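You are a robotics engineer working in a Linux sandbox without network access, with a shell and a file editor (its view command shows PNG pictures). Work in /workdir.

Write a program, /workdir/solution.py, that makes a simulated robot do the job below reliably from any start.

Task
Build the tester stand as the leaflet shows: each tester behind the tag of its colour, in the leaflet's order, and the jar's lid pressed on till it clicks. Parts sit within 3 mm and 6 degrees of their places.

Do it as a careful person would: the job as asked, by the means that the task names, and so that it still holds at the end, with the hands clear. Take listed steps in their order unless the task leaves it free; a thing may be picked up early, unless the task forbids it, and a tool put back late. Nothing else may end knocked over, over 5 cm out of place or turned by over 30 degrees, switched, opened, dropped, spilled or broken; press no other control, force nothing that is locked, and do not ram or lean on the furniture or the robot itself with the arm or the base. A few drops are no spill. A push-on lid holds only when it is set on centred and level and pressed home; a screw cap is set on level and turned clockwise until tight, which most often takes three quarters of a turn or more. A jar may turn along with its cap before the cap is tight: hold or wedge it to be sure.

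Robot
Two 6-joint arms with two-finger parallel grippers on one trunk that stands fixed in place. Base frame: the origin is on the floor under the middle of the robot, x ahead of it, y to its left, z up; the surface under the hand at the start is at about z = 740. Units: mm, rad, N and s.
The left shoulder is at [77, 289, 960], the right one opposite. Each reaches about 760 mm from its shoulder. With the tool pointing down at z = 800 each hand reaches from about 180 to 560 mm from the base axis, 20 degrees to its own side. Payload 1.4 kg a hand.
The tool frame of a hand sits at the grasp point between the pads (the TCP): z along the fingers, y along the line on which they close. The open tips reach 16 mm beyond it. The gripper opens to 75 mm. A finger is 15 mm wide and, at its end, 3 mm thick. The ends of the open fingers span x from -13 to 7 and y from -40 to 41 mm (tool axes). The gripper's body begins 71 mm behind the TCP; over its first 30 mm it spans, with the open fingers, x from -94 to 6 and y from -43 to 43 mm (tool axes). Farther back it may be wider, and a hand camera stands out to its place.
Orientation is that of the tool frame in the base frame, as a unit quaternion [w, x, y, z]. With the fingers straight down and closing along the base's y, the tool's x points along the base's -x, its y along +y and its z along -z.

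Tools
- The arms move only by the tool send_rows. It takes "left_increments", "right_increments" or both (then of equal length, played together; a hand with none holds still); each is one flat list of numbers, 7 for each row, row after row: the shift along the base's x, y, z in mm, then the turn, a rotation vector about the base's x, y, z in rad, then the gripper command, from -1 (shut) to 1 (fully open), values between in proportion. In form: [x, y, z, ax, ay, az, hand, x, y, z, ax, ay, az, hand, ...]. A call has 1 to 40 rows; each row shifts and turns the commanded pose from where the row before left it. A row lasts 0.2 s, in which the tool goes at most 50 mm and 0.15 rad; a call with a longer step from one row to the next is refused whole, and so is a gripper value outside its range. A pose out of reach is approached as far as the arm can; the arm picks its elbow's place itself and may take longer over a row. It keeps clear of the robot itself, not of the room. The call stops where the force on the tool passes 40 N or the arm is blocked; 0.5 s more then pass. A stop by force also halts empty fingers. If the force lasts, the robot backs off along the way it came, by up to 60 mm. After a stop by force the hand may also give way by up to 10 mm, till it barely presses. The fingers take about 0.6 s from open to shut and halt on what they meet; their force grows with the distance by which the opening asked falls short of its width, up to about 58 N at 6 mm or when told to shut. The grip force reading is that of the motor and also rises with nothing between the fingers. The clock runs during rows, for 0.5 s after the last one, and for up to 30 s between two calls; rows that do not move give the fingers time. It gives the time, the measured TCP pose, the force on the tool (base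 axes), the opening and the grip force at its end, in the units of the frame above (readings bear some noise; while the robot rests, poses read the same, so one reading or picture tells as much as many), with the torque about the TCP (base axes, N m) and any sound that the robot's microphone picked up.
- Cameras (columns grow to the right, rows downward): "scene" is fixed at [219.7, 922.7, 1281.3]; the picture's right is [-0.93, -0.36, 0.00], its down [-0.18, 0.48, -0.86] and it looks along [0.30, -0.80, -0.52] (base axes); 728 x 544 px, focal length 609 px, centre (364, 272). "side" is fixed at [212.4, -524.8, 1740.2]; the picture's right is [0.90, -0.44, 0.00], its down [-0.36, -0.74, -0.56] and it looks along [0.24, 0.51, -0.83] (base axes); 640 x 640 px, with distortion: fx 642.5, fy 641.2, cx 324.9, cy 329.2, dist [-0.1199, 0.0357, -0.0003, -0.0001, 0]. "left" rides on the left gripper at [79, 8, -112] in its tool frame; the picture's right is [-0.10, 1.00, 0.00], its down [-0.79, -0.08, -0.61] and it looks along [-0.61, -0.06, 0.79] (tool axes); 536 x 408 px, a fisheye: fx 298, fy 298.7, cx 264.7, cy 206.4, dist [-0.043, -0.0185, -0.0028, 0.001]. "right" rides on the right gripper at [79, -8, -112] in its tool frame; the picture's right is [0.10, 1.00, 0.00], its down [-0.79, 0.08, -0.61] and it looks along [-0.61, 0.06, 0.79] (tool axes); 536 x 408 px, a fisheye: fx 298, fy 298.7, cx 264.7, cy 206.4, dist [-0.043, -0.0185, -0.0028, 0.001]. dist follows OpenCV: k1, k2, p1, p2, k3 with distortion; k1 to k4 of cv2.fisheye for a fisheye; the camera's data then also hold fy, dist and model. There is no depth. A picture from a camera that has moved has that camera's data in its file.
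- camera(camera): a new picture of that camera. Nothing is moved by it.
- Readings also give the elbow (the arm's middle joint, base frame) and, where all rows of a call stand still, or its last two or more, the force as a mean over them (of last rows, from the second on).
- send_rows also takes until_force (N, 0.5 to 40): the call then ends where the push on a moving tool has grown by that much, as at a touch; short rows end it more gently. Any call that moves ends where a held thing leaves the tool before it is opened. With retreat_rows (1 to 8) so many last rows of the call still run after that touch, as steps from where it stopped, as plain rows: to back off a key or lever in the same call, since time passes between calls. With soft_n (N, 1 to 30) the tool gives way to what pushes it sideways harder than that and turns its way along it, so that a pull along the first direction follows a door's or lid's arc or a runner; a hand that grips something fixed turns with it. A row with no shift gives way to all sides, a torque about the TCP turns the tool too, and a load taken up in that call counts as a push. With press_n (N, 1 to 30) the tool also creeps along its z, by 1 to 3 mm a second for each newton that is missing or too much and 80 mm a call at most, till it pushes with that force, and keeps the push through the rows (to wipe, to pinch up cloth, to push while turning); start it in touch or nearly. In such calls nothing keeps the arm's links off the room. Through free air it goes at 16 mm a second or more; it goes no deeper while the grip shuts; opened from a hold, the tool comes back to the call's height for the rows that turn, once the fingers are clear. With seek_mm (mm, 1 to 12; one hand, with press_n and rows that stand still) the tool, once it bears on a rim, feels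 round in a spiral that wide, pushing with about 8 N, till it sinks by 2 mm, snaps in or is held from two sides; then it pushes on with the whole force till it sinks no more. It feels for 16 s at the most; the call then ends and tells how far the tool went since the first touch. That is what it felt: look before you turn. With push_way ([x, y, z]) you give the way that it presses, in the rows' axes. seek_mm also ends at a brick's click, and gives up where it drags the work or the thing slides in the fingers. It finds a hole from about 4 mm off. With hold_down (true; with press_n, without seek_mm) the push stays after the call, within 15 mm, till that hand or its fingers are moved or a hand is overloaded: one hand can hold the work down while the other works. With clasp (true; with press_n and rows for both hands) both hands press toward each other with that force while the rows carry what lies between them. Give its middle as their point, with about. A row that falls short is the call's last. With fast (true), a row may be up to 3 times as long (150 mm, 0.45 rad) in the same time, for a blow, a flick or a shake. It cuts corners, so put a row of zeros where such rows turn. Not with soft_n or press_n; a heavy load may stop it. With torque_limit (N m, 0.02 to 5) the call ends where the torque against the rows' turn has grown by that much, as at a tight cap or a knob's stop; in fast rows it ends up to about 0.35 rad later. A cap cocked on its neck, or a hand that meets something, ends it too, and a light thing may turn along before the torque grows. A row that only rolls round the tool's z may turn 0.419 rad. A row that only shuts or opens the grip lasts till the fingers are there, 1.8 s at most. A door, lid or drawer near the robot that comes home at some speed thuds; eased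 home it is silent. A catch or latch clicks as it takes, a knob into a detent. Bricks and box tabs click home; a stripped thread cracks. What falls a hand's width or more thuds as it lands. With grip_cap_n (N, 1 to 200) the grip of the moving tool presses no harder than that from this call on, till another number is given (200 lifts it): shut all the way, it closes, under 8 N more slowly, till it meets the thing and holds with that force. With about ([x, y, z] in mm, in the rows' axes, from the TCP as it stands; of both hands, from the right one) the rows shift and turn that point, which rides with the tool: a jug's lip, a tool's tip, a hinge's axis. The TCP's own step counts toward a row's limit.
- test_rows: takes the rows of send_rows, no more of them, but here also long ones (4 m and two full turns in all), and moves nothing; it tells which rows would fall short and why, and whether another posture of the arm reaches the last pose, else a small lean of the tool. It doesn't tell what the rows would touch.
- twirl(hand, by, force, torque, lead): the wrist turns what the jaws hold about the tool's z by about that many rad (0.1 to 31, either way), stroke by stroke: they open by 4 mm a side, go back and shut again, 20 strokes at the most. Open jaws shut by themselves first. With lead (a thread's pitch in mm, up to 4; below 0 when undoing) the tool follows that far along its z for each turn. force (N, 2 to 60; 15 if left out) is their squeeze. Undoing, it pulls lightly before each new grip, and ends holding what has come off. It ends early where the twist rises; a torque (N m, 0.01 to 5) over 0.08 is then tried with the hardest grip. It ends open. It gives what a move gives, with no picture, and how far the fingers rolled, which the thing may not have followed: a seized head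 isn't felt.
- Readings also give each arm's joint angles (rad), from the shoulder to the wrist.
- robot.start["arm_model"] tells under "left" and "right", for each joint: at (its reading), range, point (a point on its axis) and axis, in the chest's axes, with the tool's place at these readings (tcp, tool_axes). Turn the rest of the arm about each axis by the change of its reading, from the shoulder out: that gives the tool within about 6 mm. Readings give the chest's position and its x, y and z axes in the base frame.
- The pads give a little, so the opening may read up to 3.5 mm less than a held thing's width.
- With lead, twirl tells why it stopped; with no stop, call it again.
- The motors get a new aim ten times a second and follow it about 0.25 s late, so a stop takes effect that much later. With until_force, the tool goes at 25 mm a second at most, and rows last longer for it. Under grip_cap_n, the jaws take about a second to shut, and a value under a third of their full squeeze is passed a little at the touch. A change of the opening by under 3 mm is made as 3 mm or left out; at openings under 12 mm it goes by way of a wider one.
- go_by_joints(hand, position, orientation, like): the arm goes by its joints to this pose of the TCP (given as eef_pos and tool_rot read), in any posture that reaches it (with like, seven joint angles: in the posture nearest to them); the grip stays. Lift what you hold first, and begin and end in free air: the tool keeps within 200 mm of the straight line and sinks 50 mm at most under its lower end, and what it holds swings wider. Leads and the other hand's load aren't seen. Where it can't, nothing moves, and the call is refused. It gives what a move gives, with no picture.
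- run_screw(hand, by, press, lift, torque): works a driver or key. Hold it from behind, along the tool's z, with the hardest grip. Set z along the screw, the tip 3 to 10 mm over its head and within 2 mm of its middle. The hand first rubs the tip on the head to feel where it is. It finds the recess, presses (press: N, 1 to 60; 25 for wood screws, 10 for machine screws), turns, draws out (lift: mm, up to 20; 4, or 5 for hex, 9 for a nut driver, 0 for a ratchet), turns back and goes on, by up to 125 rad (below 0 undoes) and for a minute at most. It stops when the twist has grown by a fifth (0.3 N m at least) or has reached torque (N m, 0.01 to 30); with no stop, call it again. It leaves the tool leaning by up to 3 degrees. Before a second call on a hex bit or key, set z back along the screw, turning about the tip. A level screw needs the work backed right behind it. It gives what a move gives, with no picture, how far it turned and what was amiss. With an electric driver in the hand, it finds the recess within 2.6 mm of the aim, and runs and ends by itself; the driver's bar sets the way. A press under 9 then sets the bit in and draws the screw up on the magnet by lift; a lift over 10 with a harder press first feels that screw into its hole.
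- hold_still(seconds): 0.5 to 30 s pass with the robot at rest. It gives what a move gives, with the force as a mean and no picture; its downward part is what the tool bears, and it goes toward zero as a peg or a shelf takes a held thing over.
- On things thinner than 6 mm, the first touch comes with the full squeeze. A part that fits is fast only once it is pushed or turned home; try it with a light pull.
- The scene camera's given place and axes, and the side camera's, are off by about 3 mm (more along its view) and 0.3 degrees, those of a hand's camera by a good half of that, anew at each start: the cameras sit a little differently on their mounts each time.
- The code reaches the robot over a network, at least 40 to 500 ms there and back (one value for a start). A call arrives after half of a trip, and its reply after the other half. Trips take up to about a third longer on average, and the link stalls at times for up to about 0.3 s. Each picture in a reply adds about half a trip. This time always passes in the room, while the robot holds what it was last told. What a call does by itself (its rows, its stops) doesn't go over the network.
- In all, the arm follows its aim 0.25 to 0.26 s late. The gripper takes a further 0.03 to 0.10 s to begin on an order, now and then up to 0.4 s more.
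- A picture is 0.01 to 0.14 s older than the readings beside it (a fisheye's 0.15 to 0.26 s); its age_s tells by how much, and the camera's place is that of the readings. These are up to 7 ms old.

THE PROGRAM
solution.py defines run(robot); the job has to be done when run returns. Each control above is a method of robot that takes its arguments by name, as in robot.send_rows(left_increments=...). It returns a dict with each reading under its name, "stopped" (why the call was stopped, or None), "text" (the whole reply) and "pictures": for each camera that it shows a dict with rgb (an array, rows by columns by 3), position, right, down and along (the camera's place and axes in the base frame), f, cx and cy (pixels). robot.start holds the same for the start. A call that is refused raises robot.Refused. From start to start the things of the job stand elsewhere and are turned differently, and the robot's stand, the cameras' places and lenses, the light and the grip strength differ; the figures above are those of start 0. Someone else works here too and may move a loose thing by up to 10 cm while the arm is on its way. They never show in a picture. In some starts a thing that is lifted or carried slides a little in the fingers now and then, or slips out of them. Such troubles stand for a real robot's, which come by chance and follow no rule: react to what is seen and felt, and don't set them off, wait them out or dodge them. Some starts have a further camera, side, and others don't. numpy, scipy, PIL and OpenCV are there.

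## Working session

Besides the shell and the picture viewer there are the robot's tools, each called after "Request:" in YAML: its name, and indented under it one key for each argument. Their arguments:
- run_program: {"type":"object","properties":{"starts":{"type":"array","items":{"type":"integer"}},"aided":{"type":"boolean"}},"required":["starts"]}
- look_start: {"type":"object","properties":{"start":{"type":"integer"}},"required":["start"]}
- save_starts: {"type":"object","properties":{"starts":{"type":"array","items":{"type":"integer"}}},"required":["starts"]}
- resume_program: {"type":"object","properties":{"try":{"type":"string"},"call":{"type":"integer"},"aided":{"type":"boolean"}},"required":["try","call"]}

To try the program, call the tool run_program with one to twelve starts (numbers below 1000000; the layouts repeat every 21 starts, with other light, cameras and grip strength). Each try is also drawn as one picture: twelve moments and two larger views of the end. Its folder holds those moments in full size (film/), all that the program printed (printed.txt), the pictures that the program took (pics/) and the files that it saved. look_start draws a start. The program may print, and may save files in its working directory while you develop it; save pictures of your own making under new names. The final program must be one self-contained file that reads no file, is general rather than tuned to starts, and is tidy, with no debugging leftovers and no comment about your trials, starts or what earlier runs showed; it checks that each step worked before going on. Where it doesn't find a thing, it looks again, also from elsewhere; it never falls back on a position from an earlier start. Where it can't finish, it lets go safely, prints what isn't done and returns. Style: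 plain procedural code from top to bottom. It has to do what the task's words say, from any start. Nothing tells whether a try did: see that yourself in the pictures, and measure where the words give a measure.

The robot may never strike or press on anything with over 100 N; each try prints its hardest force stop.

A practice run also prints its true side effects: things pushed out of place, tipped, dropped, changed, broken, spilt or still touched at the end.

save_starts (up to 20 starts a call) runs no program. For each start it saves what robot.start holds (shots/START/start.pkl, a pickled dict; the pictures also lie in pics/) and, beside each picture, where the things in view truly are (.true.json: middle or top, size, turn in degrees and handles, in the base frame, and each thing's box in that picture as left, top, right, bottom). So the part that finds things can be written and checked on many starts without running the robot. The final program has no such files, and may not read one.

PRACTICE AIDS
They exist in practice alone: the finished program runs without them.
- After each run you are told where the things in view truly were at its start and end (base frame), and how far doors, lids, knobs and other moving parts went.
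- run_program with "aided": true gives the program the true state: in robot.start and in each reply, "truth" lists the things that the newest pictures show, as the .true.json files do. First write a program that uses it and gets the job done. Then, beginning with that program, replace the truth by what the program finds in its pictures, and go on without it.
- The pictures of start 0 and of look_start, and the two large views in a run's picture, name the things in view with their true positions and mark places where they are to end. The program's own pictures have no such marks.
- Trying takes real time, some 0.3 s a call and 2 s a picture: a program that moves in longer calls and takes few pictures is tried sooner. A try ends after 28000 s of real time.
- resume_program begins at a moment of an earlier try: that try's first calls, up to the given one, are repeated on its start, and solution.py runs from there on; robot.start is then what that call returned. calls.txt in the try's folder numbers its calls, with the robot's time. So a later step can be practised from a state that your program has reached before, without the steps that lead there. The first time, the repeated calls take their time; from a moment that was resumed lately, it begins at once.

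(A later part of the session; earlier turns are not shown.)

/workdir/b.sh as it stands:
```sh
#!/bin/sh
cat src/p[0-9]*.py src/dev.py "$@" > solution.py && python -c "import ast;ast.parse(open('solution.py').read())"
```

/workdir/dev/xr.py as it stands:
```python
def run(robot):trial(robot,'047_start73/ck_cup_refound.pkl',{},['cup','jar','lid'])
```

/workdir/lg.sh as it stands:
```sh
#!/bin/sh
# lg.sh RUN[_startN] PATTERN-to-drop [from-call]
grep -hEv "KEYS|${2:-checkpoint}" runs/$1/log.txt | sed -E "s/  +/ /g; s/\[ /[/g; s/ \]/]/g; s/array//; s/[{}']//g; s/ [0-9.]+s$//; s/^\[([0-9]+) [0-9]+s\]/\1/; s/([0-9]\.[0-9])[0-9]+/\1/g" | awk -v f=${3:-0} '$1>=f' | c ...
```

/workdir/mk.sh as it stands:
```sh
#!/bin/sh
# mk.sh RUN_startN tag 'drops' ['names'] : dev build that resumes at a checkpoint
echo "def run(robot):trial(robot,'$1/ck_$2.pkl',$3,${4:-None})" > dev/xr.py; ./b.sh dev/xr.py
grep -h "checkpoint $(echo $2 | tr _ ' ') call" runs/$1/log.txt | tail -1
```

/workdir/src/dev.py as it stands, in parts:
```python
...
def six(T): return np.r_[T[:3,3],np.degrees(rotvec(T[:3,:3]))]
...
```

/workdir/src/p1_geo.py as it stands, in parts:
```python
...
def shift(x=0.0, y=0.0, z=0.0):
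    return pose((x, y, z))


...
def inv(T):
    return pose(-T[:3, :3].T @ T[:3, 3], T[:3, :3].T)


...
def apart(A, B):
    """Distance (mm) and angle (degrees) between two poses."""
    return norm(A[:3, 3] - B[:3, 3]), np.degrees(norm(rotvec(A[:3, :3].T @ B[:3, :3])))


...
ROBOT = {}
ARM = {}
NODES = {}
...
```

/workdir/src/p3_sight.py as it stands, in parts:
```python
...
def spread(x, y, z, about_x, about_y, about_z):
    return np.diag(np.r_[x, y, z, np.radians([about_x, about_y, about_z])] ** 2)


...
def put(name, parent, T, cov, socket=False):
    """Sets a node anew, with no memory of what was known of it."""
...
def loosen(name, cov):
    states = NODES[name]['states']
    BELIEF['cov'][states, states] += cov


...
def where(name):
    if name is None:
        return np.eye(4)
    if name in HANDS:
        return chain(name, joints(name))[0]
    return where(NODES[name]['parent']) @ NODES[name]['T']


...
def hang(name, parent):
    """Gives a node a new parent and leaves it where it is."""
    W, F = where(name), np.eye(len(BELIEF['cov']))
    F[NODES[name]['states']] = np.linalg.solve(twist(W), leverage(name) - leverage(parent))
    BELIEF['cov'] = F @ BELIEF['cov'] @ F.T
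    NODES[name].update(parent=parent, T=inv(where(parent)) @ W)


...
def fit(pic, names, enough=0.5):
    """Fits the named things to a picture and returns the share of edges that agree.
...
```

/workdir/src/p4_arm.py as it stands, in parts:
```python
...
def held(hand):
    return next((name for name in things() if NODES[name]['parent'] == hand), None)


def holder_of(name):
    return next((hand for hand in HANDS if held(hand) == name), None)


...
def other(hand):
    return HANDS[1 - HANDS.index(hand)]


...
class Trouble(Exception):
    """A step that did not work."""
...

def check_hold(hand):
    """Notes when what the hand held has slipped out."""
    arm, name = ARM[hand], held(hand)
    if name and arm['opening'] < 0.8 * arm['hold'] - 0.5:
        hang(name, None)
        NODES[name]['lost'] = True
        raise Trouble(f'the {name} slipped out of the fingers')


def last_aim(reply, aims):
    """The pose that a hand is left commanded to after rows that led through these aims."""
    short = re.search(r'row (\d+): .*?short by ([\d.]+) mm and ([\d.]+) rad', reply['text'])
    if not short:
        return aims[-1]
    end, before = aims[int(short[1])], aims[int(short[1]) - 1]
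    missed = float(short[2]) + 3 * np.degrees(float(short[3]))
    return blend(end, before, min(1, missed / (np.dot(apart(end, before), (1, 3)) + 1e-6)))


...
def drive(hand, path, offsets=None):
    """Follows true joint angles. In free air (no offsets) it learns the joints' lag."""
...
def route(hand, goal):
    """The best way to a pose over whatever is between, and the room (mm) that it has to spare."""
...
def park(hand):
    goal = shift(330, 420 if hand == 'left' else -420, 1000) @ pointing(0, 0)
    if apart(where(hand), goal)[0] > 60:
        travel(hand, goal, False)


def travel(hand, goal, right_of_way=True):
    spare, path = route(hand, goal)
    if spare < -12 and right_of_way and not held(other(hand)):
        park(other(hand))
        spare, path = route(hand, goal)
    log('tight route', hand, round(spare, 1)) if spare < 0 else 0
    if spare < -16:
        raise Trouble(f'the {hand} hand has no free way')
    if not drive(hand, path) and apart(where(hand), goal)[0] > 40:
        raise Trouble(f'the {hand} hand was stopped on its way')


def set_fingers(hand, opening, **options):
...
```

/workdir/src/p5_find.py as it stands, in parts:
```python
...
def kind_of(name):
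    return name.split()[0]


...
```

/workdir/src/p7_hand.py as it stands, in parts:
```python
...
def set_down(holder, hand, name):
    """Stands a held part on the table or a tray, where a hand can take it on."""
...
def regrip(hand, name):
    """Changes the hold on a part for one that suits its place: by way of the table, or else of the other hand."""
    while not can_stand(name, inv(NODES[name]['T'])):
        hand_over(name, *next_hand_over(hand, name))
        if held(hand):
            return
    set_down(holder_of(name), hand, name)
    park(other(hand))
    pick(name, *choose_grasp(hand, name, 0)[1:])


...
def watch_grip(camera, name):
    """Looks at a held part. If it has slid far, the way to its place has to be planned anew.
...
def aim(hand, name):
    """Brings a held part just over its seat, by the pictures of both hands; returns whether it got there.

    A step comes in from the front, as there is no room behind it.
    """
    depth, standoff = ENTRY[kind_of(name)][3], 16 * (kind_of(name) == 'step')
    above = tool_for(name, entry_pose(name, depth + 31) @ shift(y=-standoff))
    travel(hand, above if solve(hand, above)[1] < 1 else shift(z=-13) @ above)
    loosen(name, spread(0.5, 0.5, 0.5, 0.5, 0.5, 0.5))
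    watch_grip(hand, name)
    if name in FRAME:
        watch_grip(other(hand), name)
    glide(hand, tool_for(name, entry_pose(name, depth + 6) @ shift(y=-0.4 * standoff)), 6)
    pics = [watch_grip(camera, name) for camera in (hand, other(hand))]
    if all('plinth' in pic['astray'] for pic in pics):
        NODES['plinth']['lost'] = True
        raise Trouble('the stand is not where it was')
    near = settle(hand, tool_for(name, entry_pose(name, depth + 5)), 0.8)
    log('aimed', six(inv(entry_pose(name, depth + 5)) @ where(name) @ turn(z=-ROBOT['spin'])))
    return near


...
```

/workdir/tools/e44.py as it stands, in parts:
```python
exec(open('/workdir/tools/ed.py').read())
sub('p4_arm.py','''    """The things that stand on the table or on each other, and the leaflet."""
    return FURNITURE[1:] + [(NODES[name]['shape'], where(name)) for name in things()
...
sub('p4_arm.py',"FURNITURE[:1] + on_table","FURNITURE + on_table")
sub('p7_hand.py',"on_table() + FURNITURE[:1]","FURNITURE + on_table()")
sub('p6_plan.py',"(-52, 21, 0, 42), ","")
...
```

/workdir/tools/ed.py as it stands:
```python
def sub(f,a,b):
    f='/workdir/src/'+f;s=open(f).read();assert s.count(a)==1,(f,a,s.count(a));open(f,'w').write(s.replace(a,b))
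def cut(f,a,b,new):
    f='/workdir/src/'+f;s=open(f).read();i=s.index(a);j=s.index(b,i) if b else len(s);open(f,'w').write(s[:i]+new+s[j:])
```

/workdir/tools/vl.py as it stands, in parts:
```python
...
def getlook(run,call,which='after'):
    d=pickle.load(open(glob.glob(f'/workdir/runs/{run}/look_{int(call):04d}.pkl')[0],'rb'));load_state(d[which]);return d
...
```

```bash
cd /workdir && python - <<'E'
exec(open('/workdir/tools/ed.py').read())
sub('p4_arm.py','''    spare, path = route(hand, goal)
    if spare < -12 and right_of_way and not held(other(hand)):
        park(other(hand))
''','''    (spare, path), right_of_way = route(hand, goal), right_of_way and not held(other(hand))
    if spare < -12 and right_of_way:
        park(other(hand))
''')
sub('p4_arm.py','''    if not drive(hand, path) and apart(where(hand), goal)[0] > 40:
''','''    if not drive(hand, path) and apart(where(hand), goal)[0] > 40:
        if right_of_way:
            park(other(hand))
''')
sub('p7_hand.py','''    set_down(holder_of(name), hand, name)
    park(other(hand))
''','''    park(other(holder_of(name)))
    set_down(holder_of(name), hand, name)
    park(other(hand))
''')
E
./mk.sh 047_start73 cup_refound '{}' "['cup','jar','lid']"; ./lg.sh 047_start71 "checkpoint|guess|look|inhand" | grep -B8 -A4 TROUBLE;  ./lg.sh 047_start70 "checkpoint|guess|look" | sed -n '/PICK right tester purple/,/PICK left cup/p' | head -70
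```

```text
[635 1422s] == checkpoint cup refound call 635
619 watch left 0.4 None 0
625 aimed [0.3 -0.2 0.6 0.0 -0.0 -0.0]
626 pressed [-1.9 -2.6 -0.3 -0.3 0.5 0.0] -0.2
628 relaxed [-0.6 -0.5 0.9 0.1 0.5 -0.1]
632 DONE tester purple [0.1 -0.0 -0.0 -0.1 0.7 26.7] lean 0.1 None
632 ease 5.0
632 PICK left cup [-2.9 -0.2 48.] 30.0 40 0.0
633 !! None [left hand out of reach, approached as far as the arm can: row 7 (row 7: joint 4 at its end (1 is at the shoulder); short by 5.0 mm and 0.
633 TROUBLE the left hand was stopped on its way
633 ease 5.0
633 PICK left cup [-2.9 -0.2 48.] 30.0 40 0.0
641 over cup -0.0
644 shut [1.8 -2.4 0.7 -0.1 0.3 0.1] 39.1
617 PICK right tester purple [0.5 -2.9 71.] 30.0 18 0.0
625 over tester purple 0.0
628 shut [-0.9 0.0 -1.2 0.0 0.1 0.2] 17.0
630 watch left 0.2 [359.6 143.0 1069.3 72.8 133.9 -19.5] 2
633 inhand [0.1 -1.9 1.0 -1.6 -0.1 -0.0]
635 inhand [-0.0 -0.3 0.0 -0.3 -0.0 0.0]
636 inhand [1.9 -0.0 5.7 0.7 -1.1 -0.0]
638 aimed [0.0 0.6 0.1 0.1 -0.0 -0.0]
639 pressed [0.9 -2.3 5.0 -0.0 -0.3 -0.1] 5.2
640 wiggled [4.2 -2.0 5.4 0.3 -0.7 -0.6] 5.6
641 wiggled [4.3 -2.0 5.1 0.1 -0.4 -0.3] 5.2
642 wiggled [3.1 -1.4 5.0 0.2 -0.5 -0.4] 5.2
646 inhand [-1.2 -3.3 -4.5 -2.7 0.5 0.0]
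648 inhand [-0.0 0.4 -0.2 -0.0 -0.0 -0.]
649 inhand [1.3 2.0 5.5 2.1 -0.8 -0.0]
652 aimed [0.4 -1.4 -0.9 -0.3 0.3 -0.0]
653 pressed [-1.1 -2.3 6.0 -0.5 -0.0 -0.0] 6.2
654 wiggled [0.8 -1.9 6.4 -0.6 -0.4 -0.2] 6.6
655 wiggled [1.7 -1.2 6.9 0.0 -0.4 -0.3] 7.0
656 wiggled [2. -1.1 6.8 -0.1 -0.2 -0.3] 6.9
660 inhand [-1.1 -3.6 -4.7 -2.4 0.6 0.1]
662 inhand [-0.1 0.7 0.0 0.5 0.0 -0.]
663 inhand [1.0 3.9 5.1 3.4 -0.4 -0.0]
666 aimed [-0.6 -0.7 -0.1 -0.1 -0.0 0.0]
667 pressed [-0.0 -1.6 6.0 0.0 -0.0 -0.1] 6.0
668 wiggled [2.8 -1.0 6.8 -0. -0.9 -0.5] 7.0
669 wiggled [2.5 -0.8 7.0 -0.0 -0.7 -0.4] 7.2
670 wiggled [2.4 -0.7 6.7 -0.0 -0.6 -0.4] 6.9
672 TROUBLE the tester purple does not go in
672 watch left 0.5 [233.3 58.6 1014.0 20.0 133.7 -8.3] 2
675 inhand [-0.9 -4.9 -5.0 -3.8 0.2 0.1]
677 inhand [-0.1 0.6 -0.4 -0.0 -0.0 0.]
678 inhand [-0.6 4.0 0.7 4.3 0.7 -0.0]
681 aimed [-0.0 1.9 -0.1 0.4 0.0 0.1]
682 pressed [-2.9 -1.7 0.5 -0.3 0.2 0.2] 0.6
684 relaxed [-1.5 0.7 1.4 0.2 0.0 0.1]
688 DONE tester purple [0.0 0.0 0.0 -0.3 -0.5 30.2] lean -0.0 None
688 ease 7.5
688 PICK left cup [-2.9 0.2 48.] 20.0 40 0.0
```

Request:
resume_program:
  try: "047_start73"
  call: 635

```text
start 73: the program ran to its end; ended at 1641 s after 190 calls; force stops 0; side effects: none; picture: runs/049_start73/film.png
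truly, at the start (base frame, mm): pink stone plinth middle [485.0, 118.0, 750.0], turned -2.0 degrees; stepped side middle [621.0, 481.0, 825.0], turned 2.0 degrees; stepped side middle [664.0, 483.0, 825.0], turned 2.0 degrees; wooden step middle [441.0, 419.0, 754.0], turned -88.0 degrees; wooden step middle [516.0, 422.0, 754.0], turned -88.0 degrees; name board middle [578.0, 425.0, 778.0], turned -88.0 degrees; red scent tag middle [469.0, -136.0, 763.0], turned -91.0 degrees; red tester middle [582.0, -208.0, 784.0], turned -91.0 degrees; orange scent tag middle [467.0, -276.0, 763.0], turned -91.0 degrees; orange tester middle [643.0, -139.0, 784.0], turned -91.0 degrees; yellow scent tag middle [429.0, -135.0, 763.0], turned -91.0 degrees; yellow tester middle [642.0, -209.0, 784.0], turned -91.0 degrees; green scent tag middle [468.0, -206.0, 763.0], turned -91.0 degrees; green tester middle [581.0, -278.0, 784.0], turned -91.0 degrees; blue scent tag middle [427.0, -275.0, 763.0], turned -91.0 degrees; blue tester middle [641.0, -279.0, 784.0], turned -91.0 degrees
truly, at the end (base frame, mm): pink stone plinth middle [387.0, 105.0, 750.0], turned -35.0 degrees; stepped side middle [480.0, 73.0, 825.0], turned -35.0 degrees; stepped side middle [325.0, 183.0, 825.0], turned -35.0 degrees; wooden step middle [411.0, 140.0, 832.0], turned -35.0 degrees; wooden step middle [382.0, 99.0, 798.0], turned -35.0 degrees; name board middle [431.0, 169.0, 905.0], turned -35.0 degrees; red scent tag middle [354.0, 160.0, 846.0], turned -35.0 degrees; red tester middle [368.0, 179.0, 864.0], turned -45.0 degrees; orange scent tag middle [401.0, 127.0, 846.0], turned -35.0 degrees; orange tester middle [415.0, 146.0, 864.0], turned -55.0 degrees; yellow scent tag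 middle [449.0, 93.0, 846.0], turned -35.0 degrees; yellow tester middle [462.0, 113.0, 864.0], turned -43.0 degrees; green scent tag middle [325.0, 120.0, 812.0], turned -35.0 degrees; green tester middle [338.0, 138.0, 830.0], turned -36.0 degrees; blue scent tag middle [372.0, 86.0, 812.0], turned -35.0 degrees; blue tester middle [386.0, 105.0, 830.0], turned -43.0 degrees
Trying again, as the right hand was stopped on its way.
Trying again, as the cup slipped out of the fingers.
built cup
built jar
built lid
```

```bash
cd /workdir && ./lg.sh 049_start73 "checkpoint|guess|look|inhand" | cut -c1-170 | head -44; grep -h '!!' runs/049_start73/log.txt | cut -c1-220; grep -h '!!' runs/047_start71/log.txt | cut -c1-220
```

```text
635 ease -95.7
635 rescue 7.6
636 PICK left cup [-11.3 5.2 18.5] 70.0 38 0.0
643 over cup -0.5
646 shut [0.4 0.4 0.4 -0.2 0.1 0.1] 39.1
648 meeting [0, 4, 4, -100, -100, 3, 1, -14, 3, 4, 4, -100, -100, 4, 3, -10, 2, 4, 4, -100, -1, 4, 3, -11]
648 HAND OVER left [372.8 99.9 958.9 64.5 -12.0 -40.2] [-0. -3. 48. -116.4 116.4 20.5]
651 tight route right -0.5
652 !! None ["right hand out of reach, approached as far as the arm can: row 13 (row 13: the arm cant take that pose from this posture; short by 7.0 m
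652 TROUBLE the right hand was stopped on its way
652 meeting [3, 4, 4, -100, -100, 3, -12, -15, 3, 4, 4, -100, -100, 3, -3, -10, 1, -15, 4, -100, 4, 4, -3, -12]
652 HAND OVER left [427.2 -94.7 924.3 47.8 -14.8 -63.1] [-0. -3. 48. -122.0 122.0 10.6]
663 over cup 0.9
666 shut [1.5 -0.1 1.7 0.0 0.0 0.0] 39.3
671 SET DOWN right [278.1 -11.4 740. 0. 0. -55.]
679 PICK left cup [-2.8 0.9 48.] 0.0 40 0.0
685 over cup 0.6
688 shut [0.8 1.9 -0.7 0.0 -0.0 0.0] 39.1
690 !! stopped in row 5 (left hand): the held thing left the tool; the commanded pose is now the measured one []
690 TROUBLE the cup slipped out of the fingers
691 watch right -0.4 [279.8 -249.3 947.2 -103.4 98.8 42.8] 2
696 watch right -1.0 None 0
697 watch right -0.6 [140.4 -122.0 973.2 -40.0 145.3 10.7] 2
699 watch right -0.2 [132.1 -157.7 1038.6 -82.9 144.5 10.9] 2
701 watch left 0.8 [315.4 32. 934.8 142.8 109.5 -0.] 2
703 KEY heard thud
704 watch left 0.9 [336.4 23.8 937.6 23.0 -178.5 0.] 2
706 watch left 0.6 [312.4 65.2 910.7 139.3 113.9 -0.] 2
708 watch right 0.6 [259.8 -163.6 949.3 -111.6 109.3 29.9] 2
710 REFOUND cup True [267. -43. 760.] 89.0 -121.0 None
710 ease -58.0
710 rescue 17.7
711 PICK right cup [-4.9 1.2 31.0] 45.0 38 0.0
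719 over cup -1.1
722 shut [0.6 0.2 -0.8 0.1 0.1 0.0] 39.3
724 SET DOWN right [263.0 -135.1 740. 0. 0. -65.]
733 PICK left cup [-0.1 -2.9 48.] 10.0 40 0.0
742 over cup 0.3
745 shut [1.4 1.5 -0.1 -0.1 0.5 -0.1] 39.1
748 watch right 0.7 [187.7 -49.0 1014.4 -77.7 131.6 20.8] 2
758 aimed [-0.1 -0.2 0.5 -0.1 0.1 0.0]
759 pressed [-0.4 0.2 2.0 0.1 0.3 0.1] 2.2
760 wiggled [-1.5 0.2 2.1 0.2 0.4 0.0] 2.3
761 wiggled [-1.2 0.3 1.9 0.0 0.3 0.3] 2.1
[652 653s] !! None ["right hand out of reach, approached as far as the arm can: row 13 (row 13: the arm can't take that pose from this posture; short by 7.0 mm and 0.017 rad)"]
[690 725s] !! stopped in row 5 (left hand): the held thing left the tool; the commanded pose is now the measured one []
[26 199s] !! None ["left hand out of reach, approached as far as the arm can: row 15 (row 15: the arm would meet the robot's body; short by 8.0 mm and 0.017 rad)"]
[633 1285s] !! None ['left hand out of reach, approached as far as the arm can: row 7 (row 7: joint 4 at its end (1 is at the shoulder); short by 5.0 mm and 0.035 rad)']
```

View /workdir/runs/049_start73/film.png

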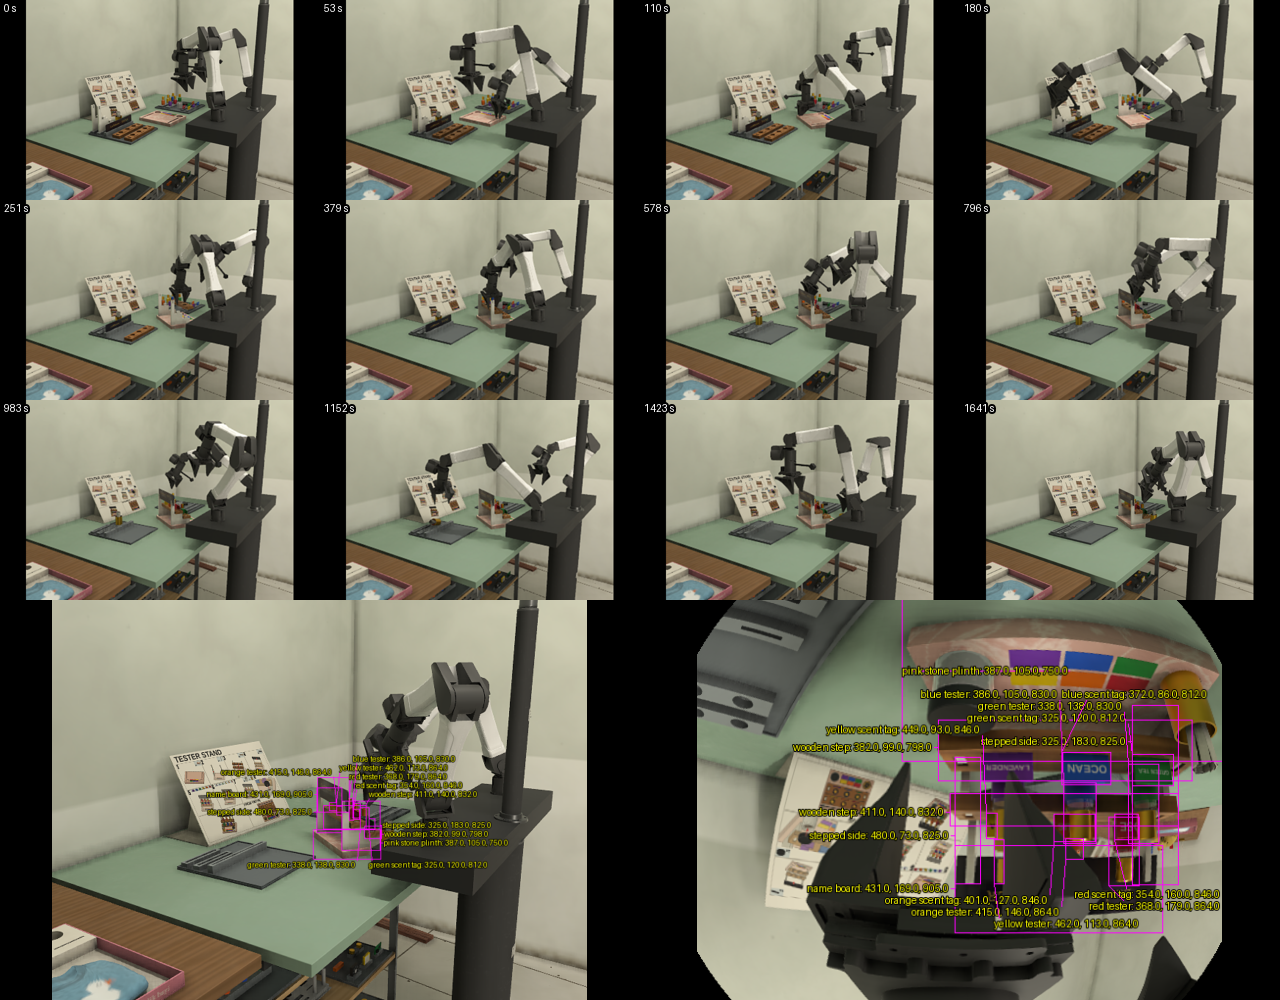

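```bash
cd /workdir && ls runs/049_start73/look_069*.pkl; python - <<'E'
exec(open('/workdir/tools/vl.py').read().split("if __name__")[0])
ims=[]
for f in sorted(glob.glob('runs/049_start73/look_069*.pkl'))[:3]:
    d=pickle.load(open(f,'rb'));print(f,d['pic']['node'],{h:a['opening'] for h,a in d['after']['arm'].items()},d['after']['arm']['left']['grip'],six(d['after']['arm']['left']['pose']).round())
    im=d['pic']['rgb'][...,::-1];im=im[::-1,::-1] if d['pic'].get('model')=='fisheye' else im
    ims.append(cv2.resize(im,(536,408)))
cv2.imwrite('viz/v.png',np.hstack(ims))
E
grep -h -B3 -A6 "slipped" runs/0[34]*/log.txt | grep -E "slipped|thud" | cut -c1-80 | tr '\n' ';' | sed 's/TROUBLE the//g; s/ out of the fingers//g; s/ [0-9]*s\]/]/g'
```

```text
runs/049_start73/look_0694.pkl
runs/049_start73/look_0695.pkl
runs/049_start73/look_0696.pkl
runs/049_start73/look_0697.pkl
runs/049_start73/look_0699.pkl
runs/049_start73/look_0694.pkl camera right {'left': 24.6, 'right': 74.8} -1.0 [ 281.    1.  885.  -83. -157.   -4.]
runs/049_start73/look_0695.pkl camera scene {'left': 24.6, 'right': 74.8} -1.0 [ 281.    1.  885.  -83. -157.   -4.]
runs/049_start73/look_0696.pkl camera side {'left': 24.6, 'right': 74.8} -1.0 [ 281.    1.  885.  -83. -157.   -4.]
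[192]  step 1 slipped;[241] KEY heard thud;[241]  step 2 slipped;[196]  step 1 slipped;[653]  lid slipped;[198]  step 1 slipped;[702]  cup slipped;[705] KEY heard thud;[155]  step 2 slipped;[598]  cup slipped;[690]  cup slipped;
```

View /workdir/viz/v.png

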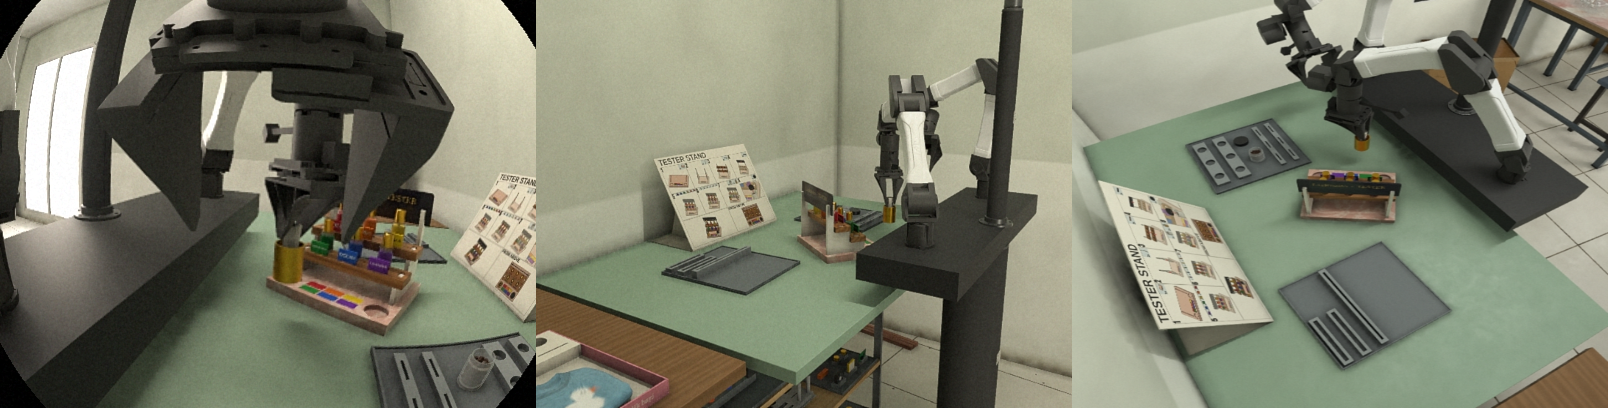

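```bash
cd /workdir && python - <<'E'
exec(open('/workdir/tools/ed.py').read())
cut('p4_arm.py','def check_hold(hand):','def last_aim(','''def check_hold(hand):
    """Notes when what the hand held has slipped out. The cup may then still hang by its strips."""
    arm, name = ARM[hand], held(hand)
    if not name or arm['opening'] > 0.8 * arm['hold'] - 0.5:
        return
    if name == 'cup' and arm['opening'] > 10:
        NODES[name]['T'] = NODES[name]['T'] @ shift(z=inv(NODES[name]['T'])[2, 3] - 74)
        loosen(name, spread(2, 2, 8, 4, 4, 1))
        arm['hold'], ROBOT['makeshift'] = arm['opening'], True
        raise Trouble('the cup has slid down to its strips')
    hang(name, None)
    NODES[name]['lost'] = True
    raise Trouble(f'the {name} slipped out of the fingers')


''')
sub('p7_hand.py','''    pics = [watch_grip(camera, name) for camera in (hand, other(hand))]
''','''    cameras = (other(hand), hand) if kind_of(name) == 'tester' else (hand, other(hand))
    pics = [watch_grip(camera, name) for camera in cameras]
''')
E
python - <<'E'
exec(open('/workdir/tools/vl.py').read().split("if __name__")[0])
d=getlook('049_start73',694);pic=dict(d['pic'])
NODES['cup']['lost']=False
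G=shift(-2.8,0.9,48)
put('cup','left',inv(where('left'))@shift(*where('left')[:2,3],where('left')[2,3]-74),spread(4,4,8,4,4,1))
print(fit(pic,['cup']),six(inv(NODES['cup']['T'])))
E
sed -n 1,30p runs/049_start73/calls.txt | head -0; ls runs/049_start73/ck_*; grep -n "" runs/049_start73/calls.txt | sed -n 686,692p
```

```text
0.8272910372608258 [   1.24    2.9    73.66  -83.2  -158.59    1.62]
runs/049_start73/ck_cup.pkl
runs/049_start73/ck_cup_aim.pkl
runs/049_start73/ck_cup_refound.pkl
runs/049_start73/ck_jar.pkl
runs/049_start73/ck_jar_aim.pkl
runs/049_start73/ck_lid.pkl
runs/049_start73/ck_lid_aim.pkl
686:686 1331.4 s send_rows
687:687 1331.6 s camera
688:688 1334.4 s send_rows
689:689 1335.7 s send_rows
690:690 1337.5 s send_rows
691:691 1339.3 s send_rows
692:692 1344.9 s send_rows
```

```bash
cd /workdir && ./mk.sh 047_start70 tester_purple '{}' "['cup']"
```

```text
[688 1327s] == checkpoint tester purple call 688
```

Request:
resume_program:
  try: "047_start70"
  call: 688

```text
start 70: the program ran to its end; ended at 1284 s after 64 calls; force stops 0; side effects: none; picture: runs/050_start70/film.png
truly, at the start (base frame, mm): pink stone plinth middle [472.0, 35.0, 750.0], turned 121.0 degrees; stepped side middle [582.0, 401.0, 825.0], turned 4.0 degrees; stepped side middle [625.0, 404.0, 825.0], turned 4.0 degrees; wooden step middle [404.0, 332.0, 754.0], turned -86.0 degrees; wooden step middle [479.0, 338.0, 754.0], turned -86.0 degrees; name board middle [541.0, 342.0, 778.0], turned -86.0 degrees; red scent tag middle [485.0, -230.0, 763.0], turned -93.0 degrees; red tester middle [594.0, -306.0, 784.0], turned -93.0 degrees; orange scent tag middle [476.0, -370.0, 763.0], turned -93.0 degrees; orange tester middle [658.0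, -240.0, 784.0], turned -93.0 degrees; yellow scent tag middle [445.0, -227.0, 763.0], turned -93.0 degrees; yellow tester middle [654.0, -310.0, 784.0], turned -93.0 degrees; green scent tag middle [480.0, -300.0, 763.0], turned -93.0 degrees; green tester middle [590.0, -376.0, 784.0], turned -93.0 degrees; blue scent tag middle [436.0, -367.0, 763.0], turned -93.0 degrees; blue tester middle [650.0, -380.0, 784.0], turned -93.0 degrees
truly, at the end (base frame, mm): pink stone plinth middle [416.0, 25.0, 750.0], turned -33.0 degrees; stepped side middle [511.0, -3.0, 825.0], turned -33.0 degrees; stepped side middle [352.0, 100.0, 825.0], turned -33.0 degrees; wooden step middle [440.0, 61.0, 832.0], turned -33.0 degrees; wooden step middle [412.0, 19.0, 798.0], turned -33.0 degrees; name board middle [458.0, 91.0, 905.0], turned -33.0 degrees; red scent tag middle [383.0, 80.0, 846.0], turned -33.0 degrees; red tester middle [394.0, 99.0, 864.0], turned -44.0 degrees; orange scent tag middle [431.0, 48.0, 846.0], turned -33.0 degrees; orange tester middle [444.0, 68.0, 864.0], turned -43.0 degrees; yellow scent tag middle [480.0, 16.0, 846.0], turned -33.0 degrees; yellow tester middle [493.0, 36.0, 864.0], turned -54.0 degrees; green scent tag middle [355.0, 37.0, 812.0], turned -33.0 degrees; green tester middle [367.0, 57.0, 830.0], turned -35.0 degrees; blue scent tag middle [404.0, 6.0, 812.0], turned -33.0 degrees; blue tester middle [416.0, 26.0, 830.0], turned -43.0 degrees
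Trying again, as the cup does not go in.
Trying again, as the cup has slid in the fingers.
built cup
```

```bash
cd /workdir && ./lg.sh 050_start70 "checkpoint|guess" | cut -c1-150 | head -50
```

```text
688 ease 7.5
688 PICK left cup [-2.9 0.2 48.] 20.0 40 0.0
690 look left left tray: 0.9, plinth: 0.6, cup: 0.8
693 look left left tray: 0.9, plinth: 0.6, cup: 0.8
696 over cup 0.7
698 look left left tray: 0.8, cup: 0.7
699 shut [-1.9 -1.9 1.1 0.2 -0.4 0.1] 39.3
701 watch right 0.3 [225.7 -204.7 960.0 -82.8 112.7 34.3] 2
705 look left plinth: 0.8, left tray: 0.9, cup: 0.3
705 inhand [-0.0 0.0 0.0 0.0 0.1 0.]
707 look left plinth: 0.8, left tray: 0.9, cup: 0.4
707 inhand [-0.0 0. 0.0 -0. -0.0 0.]
708 look right plinth: 0.9, right tray: 0.7, cup: 0.5
708 inhand [-0.5 0.8 -0.0 0.2 0.2 -0.1]
711 aimed [-1.3 -0.6 6.2 -0.0 -0.0 -0.2]
715 look left plinth: 0.8, left tray: 0.9, cup: 0.3
715 inhand [-0.0 0.0 0.0 0.0 0. -0.0]
717 look left plinth: 0.8, left tray: 0.9, cup: 0.3
717 inhand [-0.0 0. 0.0 -0. -0. 0.]
718 look right plinth: 0.9, right tray: 0.7, cup: 0.5
718 inhand [-0.2 0.2 -0.1 -0.0 0.0 -0.0]
721 aimed [-0.3 -0.0 5.7 0.1 -0.2 -0.1]
725 look left plinth: 0.8, left tray: 0.9, cup: 0.3
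725 inhand [-0. -0.0 0.0 0. -0. -0.]
727 look left plinth: 0.8, left tray: 0.9, cup: 0.4
727 inhand [-0.0 0. 0.0 -0. 0. 0.]
728 look right plinth: 0.9, right tray: 0.7, cup: 0.5
728 inhand [-0.1 0.0 -0.1 0.0 0.1 -0.]
731 aimed [-0.6 0.2 5.8 0.0 -0.1 -0.0]
733 TROUBLE the cup does not go in
733 watch right 0.6 [306.6 -217.2 959.7 -103.4 98.8 42.8] 2
736 look left plinth: 0.8, left tray: 0.9, cup: 0.7
736 inhand [-15.6 -0.5 -8.1 -0.4 7.9 -0.0]
736 TROUBLE the cup has slid in the fingers
736 watch right 0.4 [306.6 -217.2 959.7 -103.4 98.8 42.8] 4
739 look left plinth: 0.8, left tray: 0.9, cup: 0.9
739 inhand [12.8 -0.0 -3.5 0.7 -6.3 -0.1]
741 look left plinth: 0.8, left tray: 0.9, cup: 0.7
741 inhand [-0.0 0.1 0.0 0.1 -0.0 -0.0]
742 look right plinth: 0.9, left tray: 0.9, cup: 0.7
742 inhand [0.1 0.0 -0.0 0.0 -0.0 0.0]
745 aimed [-2.1 -0.1 0.5 0.1 0.2 -0.1]
746 pressed [0.5 -1.7 0.5 -0.1 -0.0 -0.2] 0.6
748 relaxed [0.5 -0.8 1.4 -0.2 -0.2 -0.1]
751 look right plinth: 0.8, cup: 0.9
752 look left plinth: 0.7, left tray: 0.9, right tray: 0.1, cup: 0.7
752 DONE cup [-0.0 -0.1 0.0 0.0 0.3 -85.9] lean -0.1 None
```

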